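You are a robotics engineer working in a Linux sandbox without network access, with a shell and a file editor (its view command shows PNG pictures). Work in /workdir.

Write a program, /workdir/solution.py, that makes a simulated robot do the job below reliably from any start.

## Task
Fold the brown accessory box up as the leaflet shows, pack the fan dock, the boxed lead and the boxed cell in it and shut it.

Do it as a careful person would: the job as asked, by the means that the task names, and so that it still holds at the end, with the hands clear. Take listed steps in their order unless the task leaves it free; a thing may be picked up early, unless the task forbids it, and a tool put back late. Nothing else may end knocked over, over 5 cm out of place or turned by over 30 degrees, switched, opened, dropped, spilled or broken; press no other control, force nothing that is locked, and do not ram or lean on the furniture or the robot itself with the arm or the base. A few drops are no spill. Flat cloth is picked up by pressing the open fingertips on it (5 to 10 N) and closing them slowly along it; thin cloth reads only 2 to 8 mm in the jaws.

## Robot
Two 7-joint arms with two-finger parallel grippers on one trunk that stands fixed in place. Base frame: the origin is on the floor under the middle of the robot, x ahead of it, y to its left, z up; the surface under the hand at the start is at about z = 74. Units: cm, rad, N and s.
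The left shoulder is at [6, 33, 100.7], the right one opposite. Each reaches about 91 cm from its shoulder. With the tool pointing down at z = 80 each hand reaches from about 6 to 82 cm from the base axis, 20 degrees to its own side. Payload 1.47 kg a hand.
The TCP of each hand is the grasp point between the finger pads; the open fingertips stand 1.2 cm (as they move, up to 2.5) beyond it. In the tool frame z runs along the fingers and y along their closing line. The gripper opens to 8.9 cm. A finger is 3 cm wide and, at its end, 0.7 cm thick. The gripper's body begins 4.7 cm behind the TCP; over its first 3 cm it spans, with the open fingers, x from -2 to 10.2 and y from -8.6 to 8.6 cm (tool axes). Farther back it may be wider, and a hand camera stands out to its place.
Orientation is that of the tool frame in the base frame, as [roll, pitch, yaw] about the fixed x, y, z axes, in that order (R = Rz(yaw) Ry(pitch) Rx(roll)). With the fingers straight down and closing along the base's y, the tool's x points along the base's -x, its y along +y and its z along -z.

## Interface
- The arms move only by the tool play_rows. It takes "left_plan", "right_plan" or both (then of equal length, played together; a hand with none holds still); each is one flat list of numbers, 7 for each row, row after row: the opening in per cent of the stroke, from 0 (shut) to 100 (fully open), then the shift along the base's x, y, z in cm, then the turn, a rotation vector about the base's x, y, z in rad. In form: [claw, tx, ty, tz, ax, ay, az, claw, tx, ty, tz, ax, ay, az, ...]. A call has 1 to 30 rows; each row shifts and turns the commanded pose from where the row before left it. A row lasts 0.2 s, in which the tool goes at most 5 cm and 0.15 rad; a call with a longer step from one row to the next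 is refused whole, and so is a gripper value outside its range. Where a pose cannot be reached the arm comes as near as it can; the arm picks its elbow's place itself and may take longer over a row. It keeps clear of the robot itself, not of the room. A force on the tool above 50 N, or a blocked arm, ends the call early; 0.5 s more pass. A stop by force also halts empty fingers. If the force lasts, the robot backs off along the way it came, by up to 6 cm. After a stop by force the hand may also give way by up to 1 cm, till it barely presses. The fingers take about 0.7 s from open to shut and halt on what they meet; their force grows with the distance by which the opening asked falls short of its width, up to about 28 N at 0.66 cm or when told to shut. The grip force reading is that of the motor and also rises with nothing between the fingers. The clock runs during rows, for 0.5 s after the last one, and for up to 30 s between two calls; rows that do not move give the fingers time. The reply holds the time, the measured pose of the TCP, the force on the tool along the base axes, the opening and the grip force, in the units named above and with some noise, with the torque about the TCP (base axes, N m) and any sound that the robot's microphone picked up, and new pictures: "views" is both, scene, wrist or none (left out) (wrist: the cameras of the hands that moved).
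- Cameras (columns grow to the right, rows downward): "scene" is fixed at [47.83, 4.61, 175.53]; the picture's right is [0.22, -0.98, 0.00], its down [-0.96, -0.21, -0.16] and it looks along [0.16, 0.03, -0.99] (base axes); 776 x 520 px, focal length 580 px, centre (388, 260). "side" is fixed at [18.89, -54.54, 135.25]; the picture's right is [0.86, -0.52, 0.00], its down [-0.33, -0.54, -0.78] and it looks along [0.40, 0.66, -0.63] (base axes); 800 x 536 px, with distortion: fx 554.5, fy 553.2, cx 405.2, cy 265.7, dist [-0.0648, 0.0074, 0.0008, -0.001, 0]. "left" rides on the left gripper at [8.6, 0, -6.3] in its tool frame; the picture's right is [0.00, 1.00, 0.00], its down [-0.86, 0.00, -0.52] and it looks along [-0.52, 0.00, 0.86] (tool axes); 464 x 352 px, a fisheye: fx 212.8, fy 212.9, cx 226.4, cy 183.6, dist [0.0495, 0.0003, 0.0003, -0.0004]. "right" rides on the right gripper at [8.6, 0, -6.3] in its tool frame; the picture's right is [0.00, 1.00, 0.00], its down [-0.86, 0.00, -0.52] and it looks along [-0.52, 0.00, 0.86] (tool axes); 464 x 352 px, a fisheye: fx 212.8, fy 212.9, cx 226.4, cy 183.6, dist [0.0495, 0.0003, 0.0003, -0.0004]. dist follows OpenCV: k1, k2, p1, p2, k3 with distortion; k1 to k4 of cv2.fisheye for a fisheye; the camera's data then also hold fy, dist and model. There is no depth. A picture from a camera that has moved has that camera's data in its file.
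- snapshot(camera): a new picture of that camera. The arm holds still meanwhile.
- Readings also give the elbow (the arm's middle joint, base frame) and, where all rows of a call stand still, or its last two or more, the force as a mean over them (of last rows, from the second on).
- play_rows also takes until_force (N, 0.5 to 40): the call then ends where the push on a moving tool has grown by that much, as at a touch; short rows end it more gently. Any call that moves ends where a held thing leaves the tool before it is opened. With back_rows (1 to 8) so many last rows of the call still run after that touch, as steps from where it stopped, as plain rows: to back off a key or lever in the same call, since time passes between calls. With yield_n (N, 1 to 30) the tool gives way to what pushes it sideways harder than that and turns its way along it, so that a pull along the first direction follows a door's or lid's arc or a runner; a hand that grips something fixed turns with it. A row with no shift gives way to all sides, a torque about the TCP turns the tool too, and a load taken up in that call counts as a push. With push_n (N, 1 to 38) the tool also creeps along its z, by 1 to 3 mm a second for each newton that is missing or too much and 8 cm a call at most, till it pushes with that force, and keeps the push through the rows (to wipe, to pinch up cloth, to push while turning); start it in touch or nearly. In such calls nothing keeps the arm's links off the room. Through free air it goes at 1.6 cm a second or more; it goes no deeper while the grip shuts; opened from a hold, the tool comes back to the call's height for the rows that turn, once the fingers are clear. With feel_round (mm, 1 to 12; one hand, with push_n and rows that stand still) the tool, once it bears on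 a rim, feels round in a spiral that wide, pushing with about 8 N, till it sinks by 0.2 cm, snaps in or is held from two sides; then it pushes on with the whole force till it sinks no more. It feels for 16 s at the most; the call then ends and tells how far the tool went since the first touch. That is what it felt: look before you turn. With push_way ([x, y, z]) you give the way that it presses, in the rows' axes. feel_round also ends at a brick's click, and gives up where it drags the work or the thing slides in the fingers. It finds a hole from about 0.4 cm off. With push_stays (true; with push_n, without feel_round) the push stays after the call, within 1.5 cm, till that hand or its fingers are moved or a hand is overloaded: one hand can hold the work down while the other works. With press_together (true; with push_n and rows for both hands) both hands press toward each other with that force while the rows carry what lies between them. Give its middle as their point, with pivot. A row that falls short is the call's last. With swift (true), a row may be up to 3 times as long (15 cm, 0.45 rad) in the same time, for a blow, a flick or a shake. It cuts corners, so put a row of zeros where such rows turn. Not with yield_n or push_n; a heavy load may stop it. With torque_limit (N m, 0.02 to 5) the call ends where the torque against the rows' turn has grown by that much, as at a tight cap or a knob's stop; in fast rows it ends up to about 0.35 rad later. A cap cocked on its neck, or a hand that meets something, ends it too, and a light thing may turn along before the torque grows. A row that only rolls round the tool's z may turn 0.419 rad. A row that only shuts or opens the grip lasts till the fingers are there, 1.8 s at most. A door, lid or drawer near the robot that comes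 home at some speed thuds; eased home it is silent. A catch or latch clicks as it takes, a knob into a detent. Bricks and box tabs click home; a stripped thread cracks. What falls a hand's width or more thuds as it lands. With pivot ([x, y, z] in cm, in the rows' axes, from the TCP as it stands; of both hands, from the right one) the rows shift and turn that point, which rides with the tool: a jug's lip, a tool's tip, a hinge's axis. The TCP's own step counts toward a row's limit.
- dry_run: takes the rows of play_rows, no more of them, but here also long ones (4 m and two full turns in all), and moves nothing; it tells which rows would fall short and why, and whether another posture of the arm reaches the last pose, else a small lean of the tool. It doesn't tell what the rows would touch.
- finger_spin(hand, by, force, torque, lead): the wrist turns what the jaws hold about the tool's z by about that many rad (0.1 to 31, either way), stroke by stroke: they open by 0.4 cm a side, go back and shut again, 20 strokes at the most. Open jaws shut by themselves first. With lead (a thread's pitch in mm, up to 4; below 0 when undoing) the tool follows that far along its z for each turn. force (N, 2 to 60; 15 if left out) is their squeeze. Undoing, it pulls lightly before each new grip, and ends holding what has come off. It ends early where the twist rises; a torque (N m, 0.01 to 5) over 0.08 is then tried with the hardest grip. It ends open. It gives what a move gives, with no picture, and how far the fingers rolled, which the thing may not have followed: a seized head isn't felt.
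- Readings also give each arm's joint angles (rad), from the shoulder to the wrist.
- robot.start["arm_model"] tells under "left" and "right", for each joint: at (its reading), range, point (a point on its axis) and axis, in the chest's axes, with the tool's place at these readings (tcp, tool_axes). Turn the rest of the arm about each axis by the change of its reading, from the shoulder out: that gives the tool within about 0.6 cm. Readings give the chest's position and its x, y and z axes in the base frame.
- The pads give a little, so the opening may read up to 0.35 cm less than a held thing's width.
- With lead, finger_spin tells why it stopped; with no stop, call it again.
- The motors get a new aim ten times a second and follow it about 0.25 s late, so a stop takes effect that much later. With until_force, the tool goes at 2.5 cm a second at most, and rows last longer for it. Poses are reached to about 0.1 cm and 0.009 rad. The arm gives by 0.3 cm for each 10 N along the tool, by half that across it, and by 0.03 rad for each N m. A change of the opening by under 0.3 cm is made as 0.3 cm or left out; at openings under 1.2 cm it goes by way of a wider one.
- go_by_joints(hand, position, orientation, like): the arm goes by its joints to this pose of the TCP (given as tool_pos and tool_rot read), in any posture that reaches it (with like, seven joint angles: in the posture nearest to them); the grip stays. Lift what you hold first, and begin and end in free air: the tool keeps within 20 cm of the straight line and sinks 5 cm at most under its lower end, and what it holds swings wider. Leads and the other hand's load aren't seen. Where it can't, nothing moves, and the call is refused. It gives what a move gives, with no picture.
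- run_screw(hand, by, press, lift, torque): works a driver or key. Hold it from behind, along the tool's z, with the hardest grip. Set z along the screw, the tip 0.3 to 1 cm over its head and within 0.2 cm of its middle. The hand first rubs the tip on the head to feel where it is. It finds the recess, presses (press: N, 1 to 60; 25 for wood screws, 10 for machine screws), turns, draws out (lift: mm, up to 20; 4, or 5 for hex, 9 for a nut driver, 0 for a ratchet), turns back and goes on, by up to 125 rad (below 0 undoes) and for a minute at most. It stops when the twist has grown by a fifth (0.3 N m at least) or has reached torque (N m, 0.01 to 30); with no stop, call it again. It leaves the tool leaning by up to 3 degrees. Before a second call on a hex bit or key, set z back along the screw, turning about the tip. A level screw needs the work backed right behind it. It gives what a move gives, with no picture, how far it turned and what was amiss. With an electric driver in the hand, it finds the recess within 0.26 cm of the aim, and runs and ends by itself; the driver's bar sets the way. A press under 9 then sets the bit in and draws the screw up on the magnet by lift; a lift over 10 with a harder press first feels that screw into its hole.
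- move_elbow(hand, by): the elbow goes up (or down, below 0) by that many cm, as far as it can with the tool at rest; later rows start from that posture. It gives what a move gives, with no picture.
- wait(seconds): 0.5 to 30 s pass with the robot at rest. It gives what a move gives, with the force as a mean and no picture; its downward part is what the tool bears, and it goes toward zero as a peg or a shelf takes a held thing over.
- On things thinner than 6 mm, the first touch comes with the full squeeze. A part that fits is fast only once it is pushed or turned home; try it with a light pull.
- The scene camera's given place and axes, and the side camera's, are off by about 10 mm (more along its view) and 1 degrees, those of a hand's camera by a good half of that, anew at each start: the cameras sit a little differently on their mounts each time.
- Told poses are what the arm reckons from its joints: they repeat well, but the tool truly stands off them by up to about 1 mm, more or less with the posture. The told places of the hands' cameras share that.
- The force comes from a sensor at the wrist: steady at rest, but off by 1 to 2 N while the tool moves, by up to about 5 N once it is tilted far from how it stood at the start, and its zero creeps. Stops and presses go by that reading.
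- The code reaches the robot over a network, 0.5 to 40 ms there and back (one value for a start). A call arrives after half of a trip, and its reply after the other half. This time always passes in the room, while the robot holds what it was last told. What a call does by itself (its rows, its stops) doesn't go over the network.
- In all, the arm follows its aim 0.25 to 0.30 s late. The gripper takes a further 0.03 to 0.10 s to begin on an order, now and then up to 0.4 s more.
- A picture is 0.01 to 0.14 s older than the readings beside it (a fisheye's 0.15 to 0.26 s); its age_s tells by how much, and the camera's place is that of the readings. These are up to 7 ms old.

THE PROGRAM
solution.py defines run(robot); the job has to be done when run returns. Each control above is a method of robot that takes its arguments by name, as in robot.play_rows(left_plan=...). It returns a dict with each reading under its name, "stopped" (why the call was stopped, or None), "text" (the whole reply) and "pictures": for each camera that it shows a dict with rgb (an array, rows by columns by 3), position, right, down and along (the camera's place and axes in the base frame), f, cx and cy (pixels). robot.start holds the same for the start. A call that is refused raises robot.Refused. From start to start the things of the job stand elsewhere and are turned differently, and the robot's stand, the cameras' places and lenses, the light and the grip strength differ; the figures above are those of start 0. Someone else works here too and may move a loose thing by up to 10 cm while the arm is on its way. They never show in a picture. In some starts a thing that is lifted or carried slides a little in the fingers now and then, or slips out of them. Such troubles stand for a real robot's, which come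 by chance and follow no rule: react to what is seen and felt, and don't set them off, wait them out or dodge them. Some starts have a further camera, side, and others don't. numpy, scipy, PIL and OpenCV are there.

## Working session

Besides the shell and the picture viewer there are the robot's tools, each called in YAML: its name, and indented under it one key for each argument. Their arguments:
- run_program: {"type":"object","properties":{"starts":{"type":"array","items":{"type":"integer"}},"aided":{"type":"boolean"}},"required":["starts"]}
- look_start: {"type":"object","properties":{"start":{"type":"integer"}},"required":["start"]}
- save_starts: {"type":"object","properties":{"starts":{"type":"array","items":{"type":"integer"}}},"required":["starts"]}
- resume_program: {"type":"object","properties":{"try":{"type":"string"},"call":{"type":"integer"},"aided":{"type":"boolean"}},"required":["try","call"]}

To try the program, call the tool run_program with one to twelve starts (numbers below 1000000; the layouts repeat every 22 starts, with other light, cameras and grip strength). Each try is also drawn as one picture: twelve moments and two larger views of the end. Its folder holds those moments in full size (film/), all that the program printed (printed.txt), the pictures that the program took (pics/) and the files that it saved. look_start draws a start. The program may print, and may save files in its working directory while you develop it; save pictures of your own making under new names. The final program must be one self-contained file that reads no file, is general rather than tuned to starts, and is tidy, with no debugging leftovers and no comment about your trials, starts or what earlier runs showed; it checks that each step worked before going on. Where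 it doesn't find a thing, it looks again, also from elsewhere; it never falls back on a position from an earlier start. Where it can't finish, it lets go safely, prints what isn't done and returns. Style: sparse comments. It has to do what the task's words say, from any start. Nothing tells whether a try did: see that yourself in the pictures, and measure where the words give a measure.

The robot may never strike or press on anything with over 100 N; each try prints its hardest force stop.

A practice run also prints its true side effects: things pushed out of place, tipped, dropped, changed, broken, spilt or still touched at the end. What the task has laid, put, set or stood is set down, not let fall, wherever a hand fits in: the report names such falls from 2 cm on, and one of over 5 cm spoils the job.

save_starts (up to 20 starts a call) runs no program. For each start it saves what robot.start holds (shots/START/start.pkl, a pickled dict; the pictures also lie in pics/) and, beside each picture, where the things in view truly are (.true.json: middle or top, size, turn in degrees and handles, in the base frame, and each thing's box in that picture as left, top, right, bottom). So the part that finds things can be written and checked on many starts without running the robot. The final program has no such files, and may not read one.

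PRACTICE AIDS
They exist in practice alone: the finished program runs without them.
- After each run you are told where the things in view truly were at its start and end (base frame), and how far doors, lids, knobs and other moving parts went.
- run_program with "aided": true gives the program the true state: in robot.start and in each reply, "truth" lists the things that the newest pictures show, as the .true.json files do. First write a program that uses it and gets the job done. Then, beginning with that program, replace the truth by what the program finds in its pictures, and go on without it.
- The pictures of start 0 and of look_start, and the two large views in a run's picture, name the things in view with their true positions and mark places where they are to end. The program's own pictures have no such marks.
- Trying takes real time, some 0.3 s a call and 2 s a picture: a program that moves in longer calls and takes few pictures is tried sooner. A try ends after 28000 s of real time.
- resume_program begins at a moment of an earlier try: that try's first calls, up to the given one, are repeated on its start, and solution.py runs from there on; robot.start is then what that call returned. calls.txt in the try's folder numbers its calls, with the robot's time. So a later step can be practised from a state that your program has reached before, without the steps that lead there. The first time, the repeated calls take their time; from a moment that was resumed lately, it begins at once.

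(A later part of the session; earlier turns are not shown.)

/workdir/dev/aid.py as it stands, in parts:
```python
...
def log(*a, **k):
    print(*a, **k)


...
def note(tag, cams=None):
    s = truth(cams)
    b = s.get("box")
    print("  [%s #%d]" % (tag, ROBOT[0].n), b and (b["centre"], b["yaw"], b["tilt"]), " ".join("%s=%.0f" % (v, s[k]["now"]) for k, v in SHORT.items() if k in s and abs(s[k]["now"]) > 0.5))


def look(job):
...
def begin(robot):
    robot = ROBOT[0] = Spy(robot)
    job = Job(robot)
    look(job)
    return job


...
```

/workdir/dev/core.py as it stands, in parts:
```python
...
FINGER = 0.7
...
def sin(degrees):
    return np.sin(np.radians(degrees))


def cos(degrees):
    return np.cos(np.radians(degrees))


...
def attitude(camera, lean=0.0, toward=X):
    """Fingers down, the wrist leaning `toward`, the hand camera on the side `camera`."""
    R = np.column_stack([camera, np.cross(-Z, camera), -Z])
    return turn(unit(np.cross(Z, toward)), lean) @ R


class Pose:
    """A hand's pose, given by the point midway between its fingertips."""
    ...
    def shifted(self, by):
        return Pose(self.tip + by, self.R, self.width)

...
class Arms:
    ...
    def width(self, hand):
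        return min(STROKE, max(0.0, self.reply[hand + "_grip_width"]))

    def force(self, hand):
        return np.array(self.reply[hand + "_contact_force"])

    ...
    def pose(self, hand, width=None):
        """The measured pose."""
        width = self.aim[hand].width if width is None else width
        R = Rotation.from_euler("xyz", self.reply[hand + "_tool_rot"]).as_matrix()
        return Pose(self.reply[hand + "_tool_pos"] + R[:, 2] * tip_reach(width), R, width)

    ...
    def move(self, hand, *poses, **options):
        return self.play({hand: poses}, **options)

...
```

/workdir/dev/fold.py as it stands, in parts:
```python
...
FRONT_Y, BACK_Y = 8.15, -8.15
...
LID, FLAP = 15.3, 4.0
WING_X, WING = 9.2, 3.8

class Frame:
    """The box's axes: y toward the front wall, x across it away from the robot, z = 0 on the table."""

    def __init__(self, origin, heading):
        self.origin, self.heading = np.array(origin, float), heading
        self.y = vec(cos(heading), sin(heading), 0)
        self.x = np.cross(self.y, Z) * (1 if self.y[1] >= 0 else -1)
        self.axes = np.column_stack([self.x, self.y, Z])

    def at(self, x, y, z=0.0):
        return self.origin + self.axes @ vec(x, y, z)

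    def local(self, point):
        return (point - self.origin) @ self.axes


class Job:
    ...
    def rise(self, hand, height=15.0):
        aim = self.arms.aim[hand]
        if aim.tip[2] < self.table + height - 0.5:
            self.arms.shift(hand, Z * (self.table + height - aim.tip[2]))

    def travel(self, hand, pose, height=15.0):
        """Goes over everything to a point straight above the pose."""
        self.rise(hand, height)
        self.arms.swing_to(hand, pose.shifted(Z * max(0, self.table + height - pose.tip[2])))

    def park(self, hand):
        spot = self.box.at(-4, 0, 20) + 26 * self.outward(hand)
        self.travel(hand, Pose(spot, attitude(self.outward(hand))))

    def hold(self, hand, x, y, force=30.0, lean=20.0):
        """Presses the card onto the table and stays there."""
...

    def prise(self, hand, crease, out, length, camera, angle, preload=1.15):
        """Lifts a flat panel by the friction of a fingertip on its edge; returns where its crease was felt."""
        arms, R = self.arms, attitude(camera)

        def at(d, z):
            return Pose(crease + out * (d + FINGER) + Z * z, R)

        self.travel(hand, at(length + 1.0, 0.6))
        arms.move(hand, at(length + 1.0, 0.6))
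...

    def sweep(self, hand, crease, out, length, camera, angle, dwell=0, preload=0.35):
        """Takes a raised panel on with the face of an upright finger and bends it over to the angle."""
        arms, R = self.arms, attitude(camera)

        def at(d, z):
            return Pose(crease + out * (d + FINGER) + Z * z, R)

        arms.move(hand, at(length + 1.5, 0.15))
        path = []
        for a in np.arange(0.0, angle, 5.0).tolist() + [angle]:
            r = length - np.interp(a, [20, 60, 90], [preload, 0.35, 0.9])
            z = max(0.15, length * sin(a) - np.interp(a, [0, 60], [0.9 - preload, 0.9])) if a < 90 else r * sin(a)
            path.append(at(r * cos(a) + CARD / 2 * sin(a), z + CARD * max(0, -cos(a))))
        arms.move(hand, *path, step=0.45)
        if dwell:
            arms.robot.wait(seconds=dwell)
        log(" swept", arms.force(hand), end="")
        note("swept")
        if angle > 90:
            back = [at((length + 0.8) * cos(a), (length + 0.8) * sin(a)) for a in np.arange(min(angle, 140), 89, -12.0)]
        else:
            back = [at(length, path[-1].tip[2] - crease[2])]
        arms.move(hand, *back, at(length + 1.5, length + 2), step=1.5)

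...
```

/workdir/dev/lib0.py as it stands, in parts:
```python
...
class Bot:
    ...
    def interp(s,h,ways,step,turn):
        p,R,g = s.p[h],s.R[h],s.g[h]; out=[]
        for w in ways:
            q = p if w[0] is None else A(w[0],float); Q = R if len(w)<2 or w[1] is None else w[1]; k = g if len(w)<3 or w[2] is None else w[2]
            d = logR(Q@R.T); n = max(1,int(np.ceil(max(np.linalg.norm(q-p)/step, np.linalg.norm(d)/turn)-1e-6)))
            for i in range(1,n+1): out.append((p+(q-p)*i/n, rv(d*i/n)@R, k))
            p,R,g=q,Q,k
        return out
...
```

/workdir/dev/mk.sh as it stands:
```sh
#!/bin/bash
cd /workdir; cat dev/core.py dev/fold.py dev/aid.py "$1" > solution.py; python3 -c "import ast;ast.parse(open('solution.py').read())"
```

resume_program:
  try: "036_start15"
  call: 227
  aided: true

```text
start 15: the program ran to its end; ended at 307 s after 27 calls; force stops 0; side effects: ac box is still touched; picture: runs/037_start15/film.png
truly, at the start (base frame, cm): brown accessory box middle [50.4, 3.4, 74.1], turned -179.0 degrees; fan dock middle [59.9, 38.9, 75.0], turned -147.0 degrees; brown accessory box inside top [50.4, 3.2, 74.3], turned -179.0 degrees; boxed lead middle [33.5, 31.4, 74.9], turned 109.0 degrees; boxed cell middle [57.9, -45.1, 75.0], turned -151.0 degrees; brown accessory box inner wall middle [50.2, 19.5, 74.1], turned to -0.0 degrees (shut 90.0, open 0.0); brown accessory box right lid wing middle [39.6, -17.8, 74.1], turned to 0.0 degrees (shut 90.0, open 0.0); brown accessory box wall top middle [50.3, 16.8, 74.1], turned to -0.0 degrees (shut 90.0, open 0.0); brown accessory box lid middle [50.6, -17.4, 74.1], turned to 0.0 degrees (shut 90.0, open 0.0); brown accessory box right back ear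 middle [38.4, -7.3, 74.1], turned to 0.0 degrees (shut 90.0, open 0.0); brown accessory box back wall middle [50.5, -7.3, 74.1], turned to -0.0 degrees (shut 90.0, open 0.0); brown accessory box front wall middle [50.3, 14.0, 74.1], turned to -0.0 degrees (shut 90.0, open 0.0); brown accessory box right front ear middle [38.2, 14.0, 74.1], turned to -0.0 degrees (shut 90.0, open 0.0); brown accessory box lid flap middle [50.7, -27.0, 74.1], turned to 0.0 degrees (shut 90.0, open 0.0); brown accessory box left lid wing middle [61.7, -17.5, 74.1], turned to 0.0 degrees (shut 90.0, open 0.0); brown accessory box right side middle [38.3, 3.2, 74.1], turned to 0.0 degrees (shut 90.0, open 0.0)
truly, at the end (base frame, cm): brown accessory box middle [51.4, 4.2, 74.1], turned -179.0 degrees; fan dock middle [59.9, 38.9, 75.0], turned -147.0 degrees; brown accessory box inside top [51.4, 4.0, 74.3], turned -179.0 degrees; boxed lead middle [33.5, 31.4, 74.9], turned 109.0 degrees; boxed cell middle [57.9, -45.1, 75.0], turned -151.0 degrees; brown accessory box wall top middle [51.3, 12.0, 79.1], turned to 83.1 degrees (shut 90.0, open 0.0); brown accessory box inner wall middle [51.3, 11.6, 76.7], turned to 96.0 degrees (shut 90.0, open 0.0); brown accessory box front wall middle [51.3, 12.3, 76.6], turned to 89.4 degrees (shut 90.0, open 0.0); brown accessory box left front ear middle [58.1, 12.1, 76.7], turned to 89.6 degrees (shut 90.0, open 0.0); brown accessory box right front ear middle [44.5, 11.9, 76.7], turned to 89.6 degrees (shut 90.0, open 0.0); brown accessory box back wall middle [51.6, -6.5, 74.2], turned to 0.3 degrees (shut 90.0, open 0.0); brown accessory box left back ear middle [58.6, -4.0, 76.6], turned to 79.2 degrees (shut 90.0, open 0.0); brown accessory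 box right back ear middle [44.6, -4.3, 76.6], turned to 79.8 degrees (shut 90.0, open 0.0); brown accessory box left side middle [61.1, 4.3, 76.6], turned to 88.8 degrees (shut 90.0, open 0.0); brown accessory box right side middle [41.7, 4.0, 76.6], turned to 88.8 degrees (shut 90.0, open 0.0); brown accessory box lid middle [51.8, -16.6, 74.2], turned to -0.3 degrees (shut 90.0, open 0.0)
truly, parts that move: brown accessory box inner wall turns from 90 (shut) to 0 (open) degrees: -0 at the start, -0 to 98.3 on the way, 96 at the end; brown accessory box right lid wing turns from 90 (shut) to 0 (open) degrees: 0 at the start, 0 to 0 on the way, 0 at the end; brown accessory box wall top turns from 90 (shut) to 0 (open) degrees: -0 at the start, -0 to 98 on the way, 83.1 at the end; brown accessory box lid turns from 90 (shut) to 0 (open) degrees: 0 at the start, -0.4 to 0 on the way, -0.3 at the end; brown accessory box right back ear turns from 90 (shut) to 0 (open) degrees: 0 at the start, 0 to 79.8 on the way, 79.8 at the end; brown accessory box back wall turns from 90 (shut) to 0 (open) degrees: -0 at the start, -0 to 0.3 on the way, 0.3 at the end; brown accessory box front wall turns from 90 (shut) to 0 (open) degrees: -0 at the start, -0 to 91.6 on the way, 89.4 at the end; brown accessory box right front ear turns from 90 (shut) to 0 (open) degrees: -0 at the start, -0 to 104.1 on the way, 89.6 at the end
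2.0 1.15 2.45 [ 0.5 -7.   2.5]  [roll #6] ([51.4, 4.0, 74.1], -179.0, 0) nS=89 fS=89 nFE=90 fFE=90 nBE=80 fBE=79 FW=89 WT=90 IW=72
1.7 1.35 2.16 [ 1.5 -6.2 -0.3]  [roll #8] ([51.4, 4.1, 74.1], -179.0, 0) nS=89 fS=89 nFE=90 fFE=90 nBE=80 fBE=79 FW=89 WT=82 IW=84
1.4 1.55 1.69 [ 3.2 -6.6 -3.9]  [roll #10] ([51.4, 4.1, 74.1], -179.0, 0) nS=88 fS=88 nFE=90 fFE=90 nBE=80 fBE=79 FW=89 WT=74 IW=98
NOTE play_rows ['heard: click, click', 'stopped in row 2 (left hand): the held thing left the tool; the commanded pose is now the measured one']
1.1 1.75 1.15 [-0.3  3.6 -2.4]  [roll #13] ([51.4, 4.2, 74.1], -179.0, 0) nS=89 fS=89 nFE=90 fFE=90 nBE=80 fBE=79 FW=90 WT=82 IW=97
0.8 1.9 0.97 [-0.6  4.5 -0.4]  [roll #15] ([51.4, 4.2, 74.1], -179.0, 0) nS=89 fS=89 nFE=90 fFE=90 nBE=80 fBE=79 FW=90 WT=83 IW=98
squeeze 0.97 [-0.4  4.2 -0.2]
  [squeezed #18] ([51.4, 4.2, 74.1], -179.0, 0) nS=89 fS=89 nFE=90 fFE=90 nBE=80 fBE=79 FW=90 WT=83 IW=98
1.5 0.97 [-4.4  6.   5.4]  [down #20] ([51.4, 4.2, 74.1], -179.0, 0) nS=89 fS=89 nFE=90 fFE=90 nBE=80 fBE=79 FW=90 WT=83 IW=98
1.1 0.97 [-8.6  7.2 13.9]  [down #22] ([51.4, 4.2, 74.1], -179.0, 0) nS=89 fS=89 nFE=90 fFE=90 nBE=80 fBE=79 FW=90 WT=83 IW=98
0.7 0.97 [-9.6  8.1 18.8]  [down #24] ([51.4, 4.2, 74.1], -179.0, 0) nS=89 fS=89 nFE=90 fFE=90 nBE=80 fBE=79 FW=90 WT=83 IW=98
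  [opened #27] ([51.4, 4.2, 74.1], -179.0, 0) nS=89 fS=89 nFE=90 fFE=90 nBE=80 fBE=79 FW=89 WT=83 IW=96
```

```bash
cd /workdir
tail -2 runs/037_start15/calls.txt
cat > dev/m2.py <<'E'
def run(robot):
    j=begin(robot)
    box=j.box; arms=j.arms
    j.rise(j.front); 
    j.park(j.back)
    j.hold(j.front,0,-16.5)
    look(j); box=j.box
    note('hold')
    for sign in (-1,1):
        crease,out=box.at(sign*WING_X,-22.5),sign*box.x
        crease,ok=j.prise(j.back,crease,out,WING,-box.y,58,preload=1.3)
        note('released')
        j.sweep(j.back,crease,out,WING,-box.y,145,5,preload=0.6)
        note('wing')
    crease,out=box.at(0,-28.4),-box.y
    crease,ok=j.prise(j.back,crease,out,FLAP,box.x,58,preload=1.3)
    note('released')
    j.sweep(j.back,crease,out,FLAP,box.x,145,5,preload=0.6)
    note('flap',['side','scene','left','right'])
E
dev/mk.sh dev/m2.py
```

```text
253 307.1 s snapshot
254 307.1 s snapshot
```

resume_program:
  try: "037_start15"
  call: 254
  aided: true

```text
start 15: the program ran to its end; ended at 428 s after 84 calls; force stops 0; side effects: ac box lid is still touched; picture: runs/038_start15/film.png
truly, at the start (base frame, cm): brown accessory box middle [50.4, 3.4, 74.1], turned -179.0 degrees; fan dock middle [59.9, 38.9, 75.0], turned -147.0 degrees; brown accessory box inside top [50.4, 3.2, 74.3], turned -179.0 degrees; boxed lead middle [33.5, 31.4, 74.9], turned 109.0 degrees; boxed cell middle [57.9, -45.1, 75.0], turned -151.0 degrees; brown accessory box inner wall middle [50.2, 19.5, 74.1], turned to -0.0 degrees (shut 90.0, open 0.0); brown accessory box right lid wing middle [39.6, -17.8, 74.1], turned to 0.0 degrees (shut 90.0, open 0.0); brown accessory box wall top middle [50.3, 16.8, 74.1], turned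 to -0.0 degrees (shut 90.0, open 0.0); brown accessory box lid middle [50.6, -17.4, 74.1], turned to 0.0 degrees (shut 90.0, open 0.0); brown accessory box right back ear middle [38.4, -7.3, 74.1], turned to 0.0 degrees (shut 90.0, open 0.0); brown accessory box back wall middle [50.5, -7.3, 74.1], turned to -0.0 degrees (shut 90.0, open 0.0); brown accessory box front wall middle [50.3, 14.0, 74.1], turned to -0.0 degrees (shut 90.0, open 0.0); brown accessory box right front ear middle [38.2, 14.0, 74.1], turned to -0.0 degrees (shut 90.0, open 0.0); brown accessory box lid flap middle [50.7, -27.0, 74.1], turned to 0.0 degrees (shut 90.0, open 0.0); brown accessory box left lid wing middle [61.7, -17.5, 74.1], turned to 0.0 degrees (shut 90.0, open 0.0); brown accessory box right side middle [38.3, 3.2, 74.1], turned to 0.0 degrees (shut 90.0, open 0.0)
truly, at the end (base frame, cm): brown accessory box middle [51.8, 4.0, 74.2], turned -178.0 degrees; fan dock middle [59.9, 38.9, 75.0], turned -147.0 degrees; boxed lead middle [33.5, 31.4, 74.9], turned 109.0 degrees; boxed cell middle [57.9, -45.1, 75.0], turned -151.0 degrees; brown accessory box lid middle [52.6, -16.8, 74.1], turned to 0.2 degrees (shut 90.0, open 0.0); brown accessory box back wall middle [52.2, -6.7, 74.1], turned to -0.1 degrees (shut 90.0, open 0.0); brown accessory box lid flap middle [52.9, -24.7, 76.1], turned to 81.8 degrees (shut 90.0, open 0.0); brown accessory box right back ear middle [45.1, -4.6, 76.7], turned to 79.6 degrees (shut 90.0, open 0.0); brown accessory box left back ear middle [59.1, -4.1, 76.7], turned to 79.1 degrees (shut 90.0, open 0.0); brown accessory box right lid wing middle [43.0, -17.4, 76.0], turned to 77.4 degrees (shut 90.0, open 0.0); brown accessory box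 left lid wing middle [63.7, -16.7, 74.2], turned to 0.3 degrees (shut 90.0, open 0.0); brown accessory box right side middle [42.1, 3.6, 76.6], turned to 88.8 degrees (shut 90.0, open 0.0); brown accessory box left side middle [61.5, 4.3, 76.6], turned to 88.8 degrees (shut 90.0, open 0.0); brown accessory box inner wall middle [51.5, 11.4, 76.7], turned to 95.8 degrees (shut 90.0, open 0.0); brown accessory box wall top middle [51.5, 11.8, 79.1], turned to 83.3 degrees (shut 90.0, open 0.0); brown accessory box front wall middle [51.5, 12.1, 76.6], turned to 89.4 degrees (shut 90.0, open 0.0)
truly, parts that move: brown accessory box inner wall turns from 90 (shut) to 0 (open) degrees: -0 at the start, -0 to 98.3 on the way, 95.8 at the end; brown accessory box right lid wing turns from 90 (shut) to 0 (open) degrees: 0 at the start, 0 to 132.8 on the way, 77.4 at the end; brown accessory box wall top turns from 90 (shut) to 0 (open) degrees: -0 at the start, -0 to 97 on the way, 83.3 at the end; brown accessory box lid turns from 90 (shut) to 0 (open) degrees: 0 at the start, -0.4 to 0.2 on the way, 0.2 at the end; brown accessory box right back ear turns from 90 (shut) to 0 (open) degrees: 0 at the start, 0 to 79.8 on the way, 79.6 at the end; brown accessory box back wall turns from 90 (shut) to 0 (open) degrees: -0 at the start, -0.1 to 0.3 on the way, -0.1 at the end; brown accessory box front wall turns from 90 (shut) to 0 (open) degrees: -0 at the start, -0 to 90.1 on the way, 89.4 at the end; brown accessory box right front ear turns from 90 (shut) to 0 (open) degrees: -0 at the start, -0 to 89.6 on the way, 89.6 at the end
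  [hold #13] ([51.4, 4.2, 74.1], -179.0, 0) nS=89 fS=89 nBE=80 fBE=79 FW=89 WT=83 IW=96
   push 3.3 3.82 [-12.7  -0.8  11.5]
   push 2.52 3.66 [-23.5  -1.3  18.1]
   push 2.36 3.62 [-25.6  -2.4  19.2]
prise floor 0.02 felt -0.18 [-25.6  -2.4  19.2]
 top [-16.1  -2.6   5.3] [-12.23 -22.65   2.24]
  [prised #23] ([51.7, 4.0, 74.2], -178.0, 0) nS=89 fS=89 nBE=80 fBE=79 FW=89 WT=83 IW=96 nW=35 fW=1
  [released #26] ([51.7, 4.0, 74.2], -178.0, 0) nS=89 fS=89 nBE=80 fBE=79 FW=89 WT=83 IW=96 nW=14 fW=1
 swept [-1.9  1.1  2.9]  [swept #32] ([51.7, 4.0, 74.2], -178.0, 0) nS=89 fS=89 nBE=80 fBE=79 FW=89 WT=83 IW=96 nW=133 fW=1
  [wing #35] ([51.7, 4.0, 74.2], -178.0, 0) nS=89 fS=89 nBE=80 fBE=79 FW=89 WT=83 IW=96 nW=78 fW=1
   push 3.3 3.53 [ 2.1 -0.6  3.1]
   push 2.23 2.44 [ 2.1 -0.6  2.9]
   push 1.14 1.34 [ 2.2 -0.4  3.3]
   push 0.04 0.24 [ 2.4 -0.4  3.6]
   push -1.06 -0.8 [ 2.4 -0.8  3.3]
prise floor 0.29 felt -4.60 [ 2.4 -0.8  3.3]
 top [ 0.4 -0.4 -0.3] [  6.98 -22.42   2.78]
  [prised #48] ([51.7, 4.0, 74.2], -178.0, 0) nS=89 fS=89 nBE=80 fBE=79 FW=89 WT=83 IW=96 nW=78
  [released #51] ([51.7, 4.0, 74.2], -178.0, 0) nS=89 fS=89 nBE=80 fBE=79 FW=89 WT=83 IW=96 nW=78
 swept [ 5.7 -0.6  3.2]  [swept #57] ([51.7, 4.0, 74.2], -178.0, 0) nS=89 fS=89 nBE=80 fBE=79 FW=89 WT=83 IW=96 nW=78
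  [wing #60] ([51.7, 4.0, 74.2], -178.0, 0) nS=89 fS=89 nBE=80 fBE=79 FW=89 WT=83 IW=96 nW=78
   push 3.5 4.22 [  0.3 -11.    4.1]
   push 2.92 4.14 [ -0.6 -17.8   4.8]
prise floor 0.02 felt 0.14 [ -0.6 -17.8   4.8]
 top [ -3.  -13.5   8.4] [  0.1  -31.81   3.  ]
  [prised #70] ([51.8, 4.0, 74.2], -178.0, 0) nS=89 fS=89 nBE=80 fBE=79 WT=83 IW=96 FL=49 nW=77
  [released #73] ([51.8, 4.0, 74.2], -178.0, 0) nS=89 fS=89 nBE=80 fBE=79 WT=83 IW=96 FL=21 nW=77
 swept [-0.7 -3.8  1.8]  [swept #79] ([51.8, 4.0, 74.2], -178.0, 0) nS=89 fS=89 nBE=80 fBE=79 WT=83 IW=96 FL=140 nW=77
  [flap #84] ([51.8, 4.0, 74.2], -178.0, 0) nS=89 fS=89 nBE=80 fBE=79 FW=89 WT=83 IW=96 FL=82 nW=77
```

View /workdir/runs/038_start15/film.png

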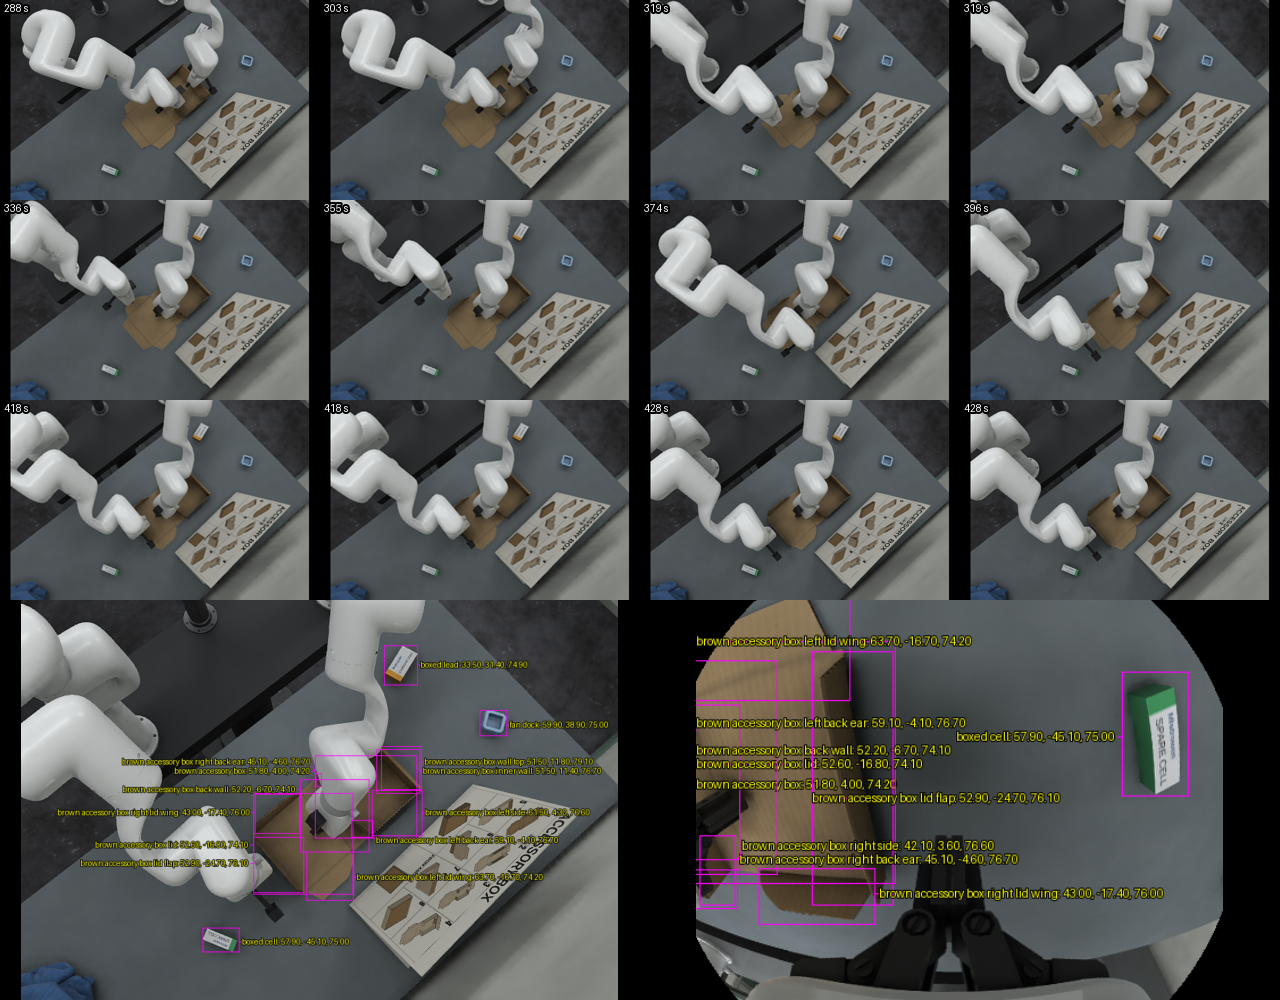

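```bash
cd /workdir && tail -1 runs/038_start15/calls.txt
cat > dev/m2.py <<'E'
def run(robot):
    j=begin(robot)
    box=j.box; arms=j.arms
    for sign in (1,):
        crease,out=box.at(sign*WING_X,-22.5),sign*box.x
        crease,ok=j.prise(j.back,crease,out,WING,-box.y,58,preload=1.1)
        note('released')
        j.sweep(j.back,crease,out,WING,-box.y,145,5,preload=0.6)
        note('wing')
    j.park(j.back)
    j.rise(j.front)
    look(j); box=j.box
    R=attitude(box.x,50,box.y)
    p=Pose(box.at(0,7.8-0.7*cos(50),5.2+0.7*sin(50)+0.3),R)
    j.travel(j.front,p)
    arms.move(j.front,p.shifted(Z),p)
    arms.move(j.front,*[p]*6,push_n=25,push_stays=True,push_way=[0,0,-1])
    log(box.local(arms.pose(j.front).tip),arms.force(j.front))
    note('hold',['side','scene','left','right'])
    look(j); box=j.box
    hand=j.back; R=attitude(box.x)
    def at(y,z): return Pose(box.at(0,y-FINGER,z),R)
    j.travel(hand,at(-30,0.4)); arms.move(hand,at(-30,0.25))
    arms.move(hand,at(-28.55+0.6,0.25),step=0.3)
    log(box.local(arms.pose(hand).tip),arms.force(hand))
    for a in (3,6,10,15,20,30,40,50,60,70,80,90):
        r=20.4-np.interp(a,[0,20,40,60,90],[0.6,0.8,1.0,1.0,2.0])
        z=r*sin(a)+0.25-np.interp(a,[25,45,60,90],[0,1,1.5,0])
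        arms.move(hand,at(BACK_Y-r*cos(a)-0.15*sin(a),z),step=0.8)
        log(a,arms.force(hand),end=''); note('up',['left'])
E
dev/mk.sh dev/m2.py
```

```text
338 427.7 s snapshot
```

resume_program:
  try: "038_start15"
  call: 338
  aided: true

```text
start 15: the program ran to its end; ended at 498 s after 65 calls; force stops 0; side effects: ac box roll is still touched; picture: runs/039_start15/film.png
truly, at the start (base frame, cm): brown accessory box middle [50.4, 3.4, 74.1], turned -179.0 degrees; fan dock middle [59.9, 38.9, 75.0], turned -147.0 degrees; brown accessory box inside top [50.4, 3.2, 74.3], turned -179.0 degrees; boxed lead middle [33.5, 31.4, 74.9], turned 109.0 degrees; boxed cell middle [57.9, -45.1, 75.0], turned -151.0 degrees; brown accessory box inner wall middle [50.2, 19.5, 74.1], turned to -0.0 degrees (shut 90.0, open 0.0); brown accessory box right lid wing middle [39.6, -17.8, 74.1], turned to 0.0 degrees (shut 90.0, open 0.0); brown accessory box wall top middle [50.3, 16.8, 74.1], turned to -0.0 degrees (shut 90.0, open 0.0); brown accessory box lid middle [50.6, -17.4, 74.1], turned to 0.0 degrees (shut 90.0, open 0.0); brown accessory box right back ear middle [38.4, -7.3, 74.1], turned to 0.0 degrees (shut 90.0, open 0.0); brown accessory box back wall middle [50.5, -7.3, 74.1], turned to -0.0 degrees (shut 90.0, open 0.0); brown accessory box front wall middle [50.3, 14.0, 74.1], turned to -0.0 degrees (shut 90.0, open 0.0); brown accessory box right front ear middle [38.2, 14.0, 74.1], turned to -0.0 degrees (shut 90.0, open 0.0); brown accessory box lid flap middle [50.7, -27.0, 74.1], turned to 0.0 degrees (shut 90.0, open 0.0); brown accessory box left lid wing middle [61.7, -17.5, 74.1], turned to 0.0 degrees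 (shut 90.0, open 0.0); brown accessory box right side middle [38.3, 3.2, 74.1], turned to 0.0 degrees (shut 90.0, open 0.0)
truly, at the end (base frame, cm): brown accessory box middle [51.9, 3.9, 74.1], turned -178.0 degrees; fan dock middle [59.9, 38.9, 75.0], turned -147.0 degrees; brown accessory box inside top [51.9, 3.7, 74.3], turned -178.0 degrees; boxed lead middle [33.5, 31.4, 74.9], turned 109.0 degrees; boxed cell middle [57.9, -45.1, 75.0], turned -151.0 degrees; brown accessory box wall top middle [51.7, 11.6, 79.0], turned to 91.0 degrees (shut 90.0, open 0.0); brown accessory box front wall middle [51.6, 12.0, 76.6], turned to 90.5 degrees (shut 90.0, open 0.0); brown accessory box inner wall middle [51.7, 11.3, 76.6], turned to 88.2 degrees (shut 90.0, open 0.0); brown accessory box left front ear middle [58.4, 11.9, 76.6], turned to 90.5 degrees (shut 90.0, open 0.0); brown accessory box left side middle [61.6, 4.2, 76.6], turned to 89.4 degrees (shut 90.0, open 0.0); brown accessory box right side middle [42.2, 3.6, 76.6], turned to 89.4 degrees (shut 90.0, open 0.0); brown accessory box right back ear middle [45.2, -4.7, 76.6], turned to 79.6 degrees (shut 90.0, open 0.0); brown accessory box left back ear middle [59.2, -4.2, 76.6], turned to 79.0 degrees (shut 90.0, open 0.0); brown accessory box back wall middle [52.3, -6.7, 74.2], turned to -0.0 degrees (shut 90.0, open 0.0); brown accessory box lid middle [52.6, -16.8, 74.2], turned to -0.0 degrees (shut 90.0, open 0.0); brown accessory box right lid wing middle [43.0, -17.5, 76.0], turned to 77.4 degrees (shut 90.0, open 0.0)
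truly, parts that move: brown accessory box inner wall turns from 90 (shut) to 0 (open) degrees: -0 at the start, -0 to 96 on the way, 88.2 at the end; brown accessory box right lid wing turns from 90 (shut) to 0 (open) degrees: 0 at the start, 0 to 132.8 on the way, 77.4 at the end; brown accessory box wall top turns from 90 (shut) to 0 (open) degrees: -0 at the start, -0 to 91 on the way, 91 at the end; brown accessory box lid turns from 90 (shut) to 0 (open) degrees: 0 at the start, -0.4 to 2.6 on the way, -0 at the end; brown accessory box right back ear turns from 90 (shut) to 0 (open) degrees: 0 at the start, 0 to 79.8 on the way, 79.6 at the end; brown accessory box back wall turns from 90 (shut) to 0 (open) degrees: -0 at the start, -0.1 to 1.9 on the way, -0 at the end; brown accessory box front wall turns from 90 (shut) to 0 (open) degrees: -0 at the start, -0 to 90.5 on the way, 90.5 at the end; brown accessory box right front ear turns from 90 (shut) to 0 (open) degrees: -0 at the start, -0 to 89.6 on the way, 89.6 at the end
   push 3.3 3.97 [11.8  0.3 -0.2]
   push 2.87 3.86 [17.3  0.9 -0.3]
prise floor 0.04 felt 0.06 [17.3  0.9 -0.3]
 top [ 0.6 -0.3 -0.5] [ 11.68 -22.44   2.6 ]
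  [prised #12] ([51.8, 3.9, 74.2], -178.0, 0) nS=89 fS=89 nBE=80 fBE=79 WT=83 IW=96 FL=82 nW=77
  [released #15] ([51.8, 3.9, 74.2], -178.0, 0) nS=89 fS=89 nBE=80 fBE=79 WT=83 IW=96 FL=82 nW=77
 swept [ 0.7 -0.5 -0.2]  [swept #21] ([51.8, 3.9, 74.2], -178.0, 0) nS=89 fS=89 nBE=80 fBE=79 WT=83 IW=96 FL=82 nW=77
  [wing #24] ([51.8, 3.9, 74.2], -178.0, 0) nS=89 fS=89 nBE=80 fBE=79 WT=83 IW=96 FL=82 nW=77
[-0.02  7.23  5.35] [-6.9  2.8 25.4]
  [hold #36] ([51.8, 3.9, 74.1], -178.0, 0) nS=89 fS=89 nBE=80 fBE=79 FW=90 WT=89 IW=90 FL=82 nW=77
[ -0.02 -29.22   0.24] [ 0.5 -8.7  0.6]
3 [ 0.8 -3.3 -0.2]  [up #43] ([51.9, 3.9, 74.1], -178.0, 0) nS=89 fS=89 nBE=80 FW=90 WT=90 IW=89 FL=123 nW=77
6 [ 0.9 -2.6 -0.4]  [up #45] ([51.9, 3.9, 74.1], -178.0, 0) nS=89 fS=89 nBE=80 FW=90 WT=90 IW=89 BW=1 LID=2 FL=119 nW=77
10 [ 0.3 -2.1 -0.7]  [up #47] ([51.9, 3.9, 74.1], -178.0, 0) nS=89 fS=89 nBE=80 FW=90 WT=90 IW=89 BW=2 LID=3 FL=113 nW=77
15 [ 0.6 -0.8 -0.6]  [up #49] ([51.9, 3.9, 74.1], -178.0, 0) nS=89 fS=89 nBE=80 FW=90 WT=90 IW=89 FL=82 nW=77
20 [ 0.8 -0.5 -0.4]  [up #51] ([51.9, 3.9, 74.1], -178.0, 0) nS=89 fS=89 nBE=80 FW=90 WT=90 IW=89 FL=82 nW=77
30 [ 0.6 -0.5 -0.3]  [up #53] ([51.9, 3.9, 74.1], -178.0, 0) nS=89 fS=89 nBE=80 fBE=79 FW=90 WT=91 IW=89 FL=82 nW=77
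40 [ 0.5 -0.5 -0.3]  [up #55] ([51.9, 3.9, 74.1], -178.0, 0) nS=89 fS=89 nBE=80 fBE=79 FW=90 WT=91 IW=88 FL=82 nW=77
50 [ 0.6 -0.8 -0.5]  [up #57] ([51.9, 3.9, 74.1], -178.0, 0) nS=89 fS=89 nBE=80 fBE=79 FW=90 WT=91 IW=88 FL=82 nW=77
60 [ 0.9 -0.4 -0.3]  [up #59] ([51.9, 3.9, 74.1], -178.0, 0) nS=89 fS=89 nBE=80 fBE=79 FW=90 WT=91 IW=88 FL=82 nW=77
70 [ 0.7 -0.6 -0.4]  [up #61] ([51.9, 3.9, 74.1], -178.0, 0) nS=89 fS=89 nBE=80 fBE=79 FW=90 WT=91 IW=88 FL=82 nW=77
80 [ 0.7 -0.7 -0.1]  [up #63] ([51.9, 3.9, 74.1], -178.0, 0) nS=89 fS=89 nBE=80 fBE=79 FW=90 WT=91 IW=88 FL=82 nW=77
90 [ 1.  -0.8 -0.4]  [up #65] ([51.9, 3.9, 74.1], -178.0, 0) nS=89 fS=89 nBE=80 fBE=79 FW=90 WT=91 IW=88 nW=77
```

```bash
cd /workdir && python3 - <<'E'
s=open('dev/fold.py').read()
a=s.index("    def prise("); b=s.index("    def sweep(")
new='''    def prise(self, hand, crease, out, length, camera, angle, push=18.0):
        """Lifts a flat panel by the friction of a fingertip on its edge; returns where its crease was felt."""
        arms, R = self.arms, attitude(camera)

        def at(d, z):
            return Pose(crease + out * (d + FINGER) + Z * z, R)

        def felt():
            tip = arms.pose(hand).tip - crease
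            return tip @ out - FINGER, tip[2], (arms.force(hand) - free) @ out, (arms.force(hand) - free)[2]

        self.travel(hand, at(length + 1.2, 0.6))
        arms.move(hand, at(length + 1.2, 0.7))
        free = arms.force(hand)
        arms.move(hand, at(length + 1.2, -0.5), step=0.12, until_force=4)
        floor = felt()[1]
        d, z = length - 0.4, floor - 0.2
        arms.move(hand, at(length + 1.1, z))
        for _ in range(7):
            arms.move(hand, at(d, z), step=0.35)
            edge, height, against, up = felt()
            log("   push %.2f %.2f  edge %.2f h %.2f F %.1f up %.1f" % (d, z, edge, height, against, up))
            if against - 0.3 * up > push - 1.5 and up > 1.5:
                break
            d -= np.clip((push + 0.3 * up - against) / 13, 0, 0.6)
            z -= np.clip((4 - up) / 25, -0.15, 0.2)
        preload = edge - d
        crease = crease + out * (edge - length)
        path = []
        for a in np.arange(0.0, angle + 0.1, 12.5 / length):
            r = length - preload * np.interp(a, [20, 60], [1, 0.6])
            path.append(at(r * cos(a), floor + r * sin(a) + np.interp(a * length, [0, 30], [z - floor, 0.15]) * cos(a)))
        for k in range(0,len(path),DBG):
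            arms.move(hand, *path[k:k+DBG])
            log("   top", np.array(felt()), end='')
            note("prised",[{'left':'right','right':'left'}[hand]])
        loaded = felt()[2] > 2.5
        arms.move(hand, at((length + 0.6) * cos(angle), (length + 0.6) * sin(angle)),
                  at(length + 1.2, (length + 0.6) * sin(angle)), step=1.2)
        return crease, loaded

'''
s=s[:a]+new+s[b:]
s=s.replace("class Frame:","DBG = 30\n\n\nclass Frame:")
open('dev/fold.py','w').write(s)
E
cat > dev/m2.py <<'E'
def run(robot):
    global DBG
    j=begin(robot)
    box=j.box; arms=j.arms
    DBG=2
    for sign in (1,):
        crease,out=box.at(sign*WING_X,-22.5),sign*box.x
        crease,ok=j.prise(j.back,crease,out,WING,-box.y,58,push=18)
        note('released')
        j.sweep(j.back,crease,out,WING,-box.y,145,5,preload=0.6)
        note('wing')
    j.park(j.back)
    j.rise(j.front)
    look(j); box=j.box
    R=attitude(box.x,50,box.y)
    p=Pose(box.at(0,7.8-0.7*cos(50),5.2+0.7*sin(50)+0.3),R)
    j.travel(j.front,p)
    arms.move(j.front,p.shifted(Z),p)
    arms.move(j.front,*[p]*6,push_n=25,push_stays=True,push_way=[0,0,-1])
    look(j); box=j.box
    note('hold')
    hand=j.back
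    def carried(a,w,depth=1.2):
        hinge=box.at(0,BACK_Y,0.15)
        up=-box.y*cos(a)+Z*sin(a); nrm=box.y*sin(a)+Z*cos(a)
        return Pose(hinge+up*(20.25+depth*sin(5))+nrm*depth, attitude(box.x,a-5,box.y),w)
    j.travel(hand,carried(0,3)); arms.move(hand,carried(0,3,5)); arms.move(hand,carried(0,3),until_force=8)
    arms.move(hand,carried(0,0),carried(0,0)); log(arms.width(hand))
    for a0 in (0,20,40):
        arms.move(hand,*[carried(a,0) for a in range(a0+5,a0+21,5)],step=1.2)
        log(arms.force(hand),end=''); note('lift')
    arms.move(hand,carried(60,4),carried(60,4,5))
    note('released')
E
dev/mk.sh dev/m2.py
```

```text
(no output)
```

resume_program:
  try: "038_start15"
  call: 338
  aided: true

```text
start 15: the program ran to its end; ended at 499 s after 71 calls; force stops 0; side effects: ac box roll is still touched; ac box inner is still touched; picture: runs/040_start15/film.png
truly, at the start (base frame, cm): brown accessory box middle [50.4, 3.4, 74.1], turned -179.0 degrees; fan dock middle [59.9, 38.9, 75.0], turned -147.0 degrees; brown accessory box inside top [50.4, 3.2, 74.3], turned -179.0 degrees; boxed lead middle [33.5, 31.4, 74.9], turned 109.0 degrees; boxed cell middle [57.9, -45.1, 75.0], turned -151.0 degrees; brown accessory box inner wall middle [50.2, 19.5, 74.1], turned to -0.0 degrees (shut 90.0, open 0.0); brown accessory box right lid wing middle [39.6, -17.8, 74.1], turned to 0.0 degrees (shut 90.0, open 0.0); brown accessory box wall top middle [50.3, 16.8, 74.1], turned to -0.0 degrees (shut 90.0, open 0.0); brown accessory box lid middle [50.6, -17.4, 74.1], turned to 0.0 degrees (shut 90.0, open 0.0); brown accessory box right back ear middle [38.4, -7.3, 74.1], turned to 0.0 degrees (shut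 90.0, open 0.0); brown accessory box back wall middle [50.5, -7.3, 74.1], turned to -0.0 degrees (shut 90.0, open 0.0); brown accessory box front wall middle [50.3, 14.0, 74.1], turned to -0.0 degrees (shut 90.0, open 0.0); brown accessory box right front ear middle [38.2, 14.0, 74.1], turned to -0.0 degrees (shut 90.0, open 0.0); brown accessory box lid flap middle [50.7, -27.0, 74.1], turned to 0.0 degrees (shut 90.0, open 0.0); brown accessory box left lid wing middle [61.7, -17.5, 74.1], turned to 0.0 degrees (shut 90.0, open 0.0); brown accessory box right side middle [38.3, 3.2, 74.1], turned to 0.0 degrees (shut 90.0, open 0.0)
truly, at the end (base frame, cm): brown accessory box middle [52.0, 3.8, 74.1], turned -179.0 degrees; fan dock middle [59.9, 38.9, 75.0], turned -147.0 degrees; brown accessory box inside top [52.0, 3.6, 74.3], turned -179.0 degrees; boxed lead middle [33.5, 31.4, 74.9], turned 109.0 degrees; boxed cell middle [57.9, -45.1, 75.0], turned -151.0 degrees; brown accessory box wall top middle [51.8, 11.6, 79.0], turned to 93.9 degrees (shut 90.0, open 0.0); brown accessory box front wall middle [51.8, 12.0, 76.6], turned to 90.3 degrees (shut 90.0, open 0.0); brown accessory box inner wall middle [51.8, 11.2, 76.6], turned to 85.2 degrees (shut 90.0, open 0.0); brown accessory box right side middle [42.3, 3.6, 76.6], turned to 89.7 degrees (shut 90.0, open 0.0); brown accessory box left side middle [61.6, 4.0, 76.6], turned to 89.7 degrees (shut 90.0, open 0.0); brown accessory box right back ear middle [45.2, -4.7, 76.6], turned to 79.8 degrees (shut 90.0, open 0.0); brown accessory box left back ear middle [59.1, -4.4, 76.6], turned to 79.4 degrees (shut 90.0, open 0.0); brown accessory box back wall middle [52.2, -6.8, 74.1], turned to -0.0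 degrees (shut 90.0, open 0.0); brown accessory box lid middle [52.4, -16.8, 75.7], turned to 11.8 degrees (shut 90.0, open 0.0); brown accessory box right lid wing middle [42.8, -16.9, 77.6], turned to 77.3 degrees (shut 90.0, open 0.0); brown accessory box left lid wing middle [62.0, -16.5, 77.6], turned to 80.0 degrees (shut 90.0, open 0.0)
truly, parts that move: brown accessory box inner wall turns from 90 (shut) to 0 (open) degrees: -0 at the start, -0 to 95.8 on the way, 85.2 at the end; brown accessory box right lid wing turns from 90 (shut) to 0 (open) degrees: 0 at the start, 0 to 77.4 on the way, 77.3 at the end; brown accessory box wall top turns from 90 (shut) to 0 (open) degrees: -0 at the start, -0 to 93.9 on the way, 93.9 at the end; brown accessory box lid turns from 90 (shut) to 0 (open) degrees: 0 at the start, 0 to 47.4 on the way, 11.8 at the end; brown accessory box right back ear turns from 90 (shut) to 0 (open) degrees: 0 at the start, 0 to 79.8 on the way, 79.8 at the end; brown accessory box back wall turns from 90 (shut) to 0 (open) degrees: -0 at the start, -0.2 to 16.5 on the way, -0 at the end; brown accessory box front wall turns from 90 (shut) to 0 (open) degrees: -0 at the start, -0 to 90.5 on the way, 90.3 at the end; brown accessory box right front ear turns from 90 (shut) to 0 (open) degrees: -0 at the start, -0 to -0 on the way, -0 at the end
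   push 3.40 -0.18  edge 3.96 h 0.05 F 9.2 up 0.5
   push 2.80 -0.32  edge 3.85 h 0.19 F 17.5 up -0.3
   push 2.77 -0.49  edge 3.85 h 0.16 F 17.4 up 0.6
   push 2.71 -0.63  edge 3.87 h 0.05 F 18.0 up 1.2
   push 2.68 -0.74  edge 3.87 h 0.04 F 17.4 up 2.4
   top [ 3.71  0.3  18.04 -0.1 ]  [prised #14] ([51.8, 3.9, 74.2], -178.0, 0) nS=89 fS=89 nBE=80 fBE=79 FW=89 WT=83 IW=96 FL=82 nW=77 fW=5
   top [ 3.56  1.02 17.22 -0.5 ]  [prised #16] ([51.8, 3.9, 74.2], -178.0, 0) nS=89 fS=89 nBE=80 fBE=79 FW=89 WT=83 IW=96 FL=82 nW=77 fW=15
   top [ 3.45  1.38 15.72  0.5 ]  [prised #18] ([51.8, 3.9, 74.2], -178.0, 0) nS=89 fS=89 nBE=80 fBE=79 FW=89 WT=83 IW=96 FL=82 nW=77 fW=20
   top [ 3.32  1.68 14.3   0.8 ]  [prised #20] ([51.8, 3.9, 74.2], -178.0, 0) nS=89 fS=89 nBE=80 fBE=79 FW=89 WT=83 IW=96 FL=82 nW=77 fW=25
   top [ 3.22  1.94 12.9   1.4 ]  [prised #22] ([51.8, 3.9, 74.2], -178.0, 0) nS=89 fS=89 nBE=80 fBE=79 FW=89 WT=83 IW=96 FL=82 nW=77 fW=29
   top [ 3.07  2.19 12.19  2.3 ]  [prised #24] ([51.8, 3.9, 74.2], -178.0, 0) nS=89 fS=89 nBE=80 fBE=79 FW=89 WT=83 IW=96 FL=82 nW=77 fW=33
   top [ 2.85  2.55 11.08  2.9 ]  [prised #26] ([51.8, 3.9, 74.2], -178.0, 0) nS=89 fS=89 nBE=80 fBE=79 FW=89 WT=83 IW=96 FL=82 nW=77 fW=39
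   top [2.64 2.79 9.67 3.  ]  [prised #28] ([51.8, 3.9, 74.2], -178.0, 0) nS=89 fS=89 nBE=80 fBE=79 FW=89 WT=83 IW=96 FL=82 nW=77 fW=44
   top [2.31 3.12 8.66 3.4 ]  [prised #30] ([51.8, 3.9, 74.2], -178.0, 0) nS=89 fS=89 nBE=80 fBE=79 FW=89 WT=83 IW=96 FL=82 nW=77 fW=50
  [released #33] ([51.8, 3.9, 74.2], -178.0, 0) nS=89 fS=89 nBE=80 fBE=79 FW=89 WT=83 IW=96 FL=82 nW=77 fW=21
 swept [ 3.3 -0.1  1.8]  [swept #39] ([51.8, 3.9, 74.2], -178.0, 0) nS=89 fS=89 nBE=80 fBE=79 FW=89 WT=83 IW=96 FL=82 nW=77 fW=137
  [wing #42] ([51.8, 3.9, 74.2], -178.0, 0) nS=89 fS=89 nBE=80 fBE=79 FW=89 WT=83 IW=96 FL=82 nW=77 fW=80
  [hold #54] ([51.8, 3.9, 74.1], -178.0, 0) nS=89 fS=89 nBE=80 fBE=79 FW=90 WT=90 IW=89 FL=82 nW=77
0.32
[ 2.1 -3.1 -1.4]  [lift #62] ([51.9, 3.9, 74.2], -178.0, 1) nS=90 fS=90 nBE=80 FW=90 WT=92 IW=87 BW=12 LID=10 FL=83 nW=77 fW=80
[ 2.3 -3.3 -1.6]  [lift #65] ([51.9, 3.9, 74.5], -178.0, 2) nS=90 fS=90 nBE=80 FW=90 WT=93 IW=86 BW=16 LID=26 FL=81 nW=77 fW=80
[ 2.7 -4.4 -2.1]  [lift #68] ([52.0, 3.9, 74.8], -179.0, 5) nS=90 fS=90 nBE=80 FW=90 WT=93 IW=86 BW=16 LID=47 FL=77 nW=77 fW=80
  [released #71] ([52.0, 3.8, 74.1], -179.0, 0) nS=90 fS=90 nBE=80 fBE=79 FW=90 WT=94 IW=85 LID=12 nW=77 fW=80
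```

```bash
cd /workdir && cat > dev/m2.py <<'E'
def run(robot):
    j=begin(robot)
    box=j.box; arms=j.arms
    j.park(j.back)
    j.rise(j.front)
    look(j); box=j.box
    R=attitude(box.x,35,box.y)
    p=Pose(box.at(0,-4,0.3+0.7*sin(35)+0.3),R)
    j.travel(j.front,p)
    arms.move(j.front,p.shifted(Z),p)
    arms.move(j.front,*[p]*6,push_n=20,push_stays=True,push_way=[0,0,-1])
    look(j); box=j.box
    note('hold')
    hand=j.back
    def carried(a,w,depth=1.2):
        hinge=box.at(0,BACK_Y,0.15)
        up=-box.y*cos(a)+Z*sin(a); nrm=box.y*sin(a)+Z*cos(a)
        return Pose(hinge+up*(20.25+depth*sin(5))+nrm*depth, attitude(box.x,a-5,box.y),w)
    j.travel(hand,carried(0,3)); arms.move(hand,carried(0,3,5)); arms.move(hand,carried(0,3),until_force=8)
    arms.move(hand,carried(0,0),carried(0,0)); log(arms.width(hand))
    for a0 in (0,15,30):
        arms.move(hand,*[carried(a,0) for a in range(a0+5,a0+16,5)],step=1.2)
        log(arms.force(hand),end=''); note('lift')
    arms.move(hand,carried(45,4),carried(45,4,5))
    note('released')
    R=attitude(box.x)
    def at(y,z): return Pose(box.at(0,y-FINGER,z),R)
    arms.move(hand,at(-31,17),at(-31,3.5))
    for a in (20,30,45,60,75,90,95):
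        r=20.3-np.interp(a,[20,40,60,90],[0.6,0.8,1.2,2.5])
        z=r*sin(a)+0.15-np.interp(a,[20,45,60,90],[2,1.5,1.5,0])
        arms.move(hand,at(BACK_Y-r*cos(a)-0.15*sin(a),z),step=0.8)
        log(a,arms.force(hand),end=''); note('up')
E
dev/mk.sh dev/m2.py
```

```text
(no output)
```

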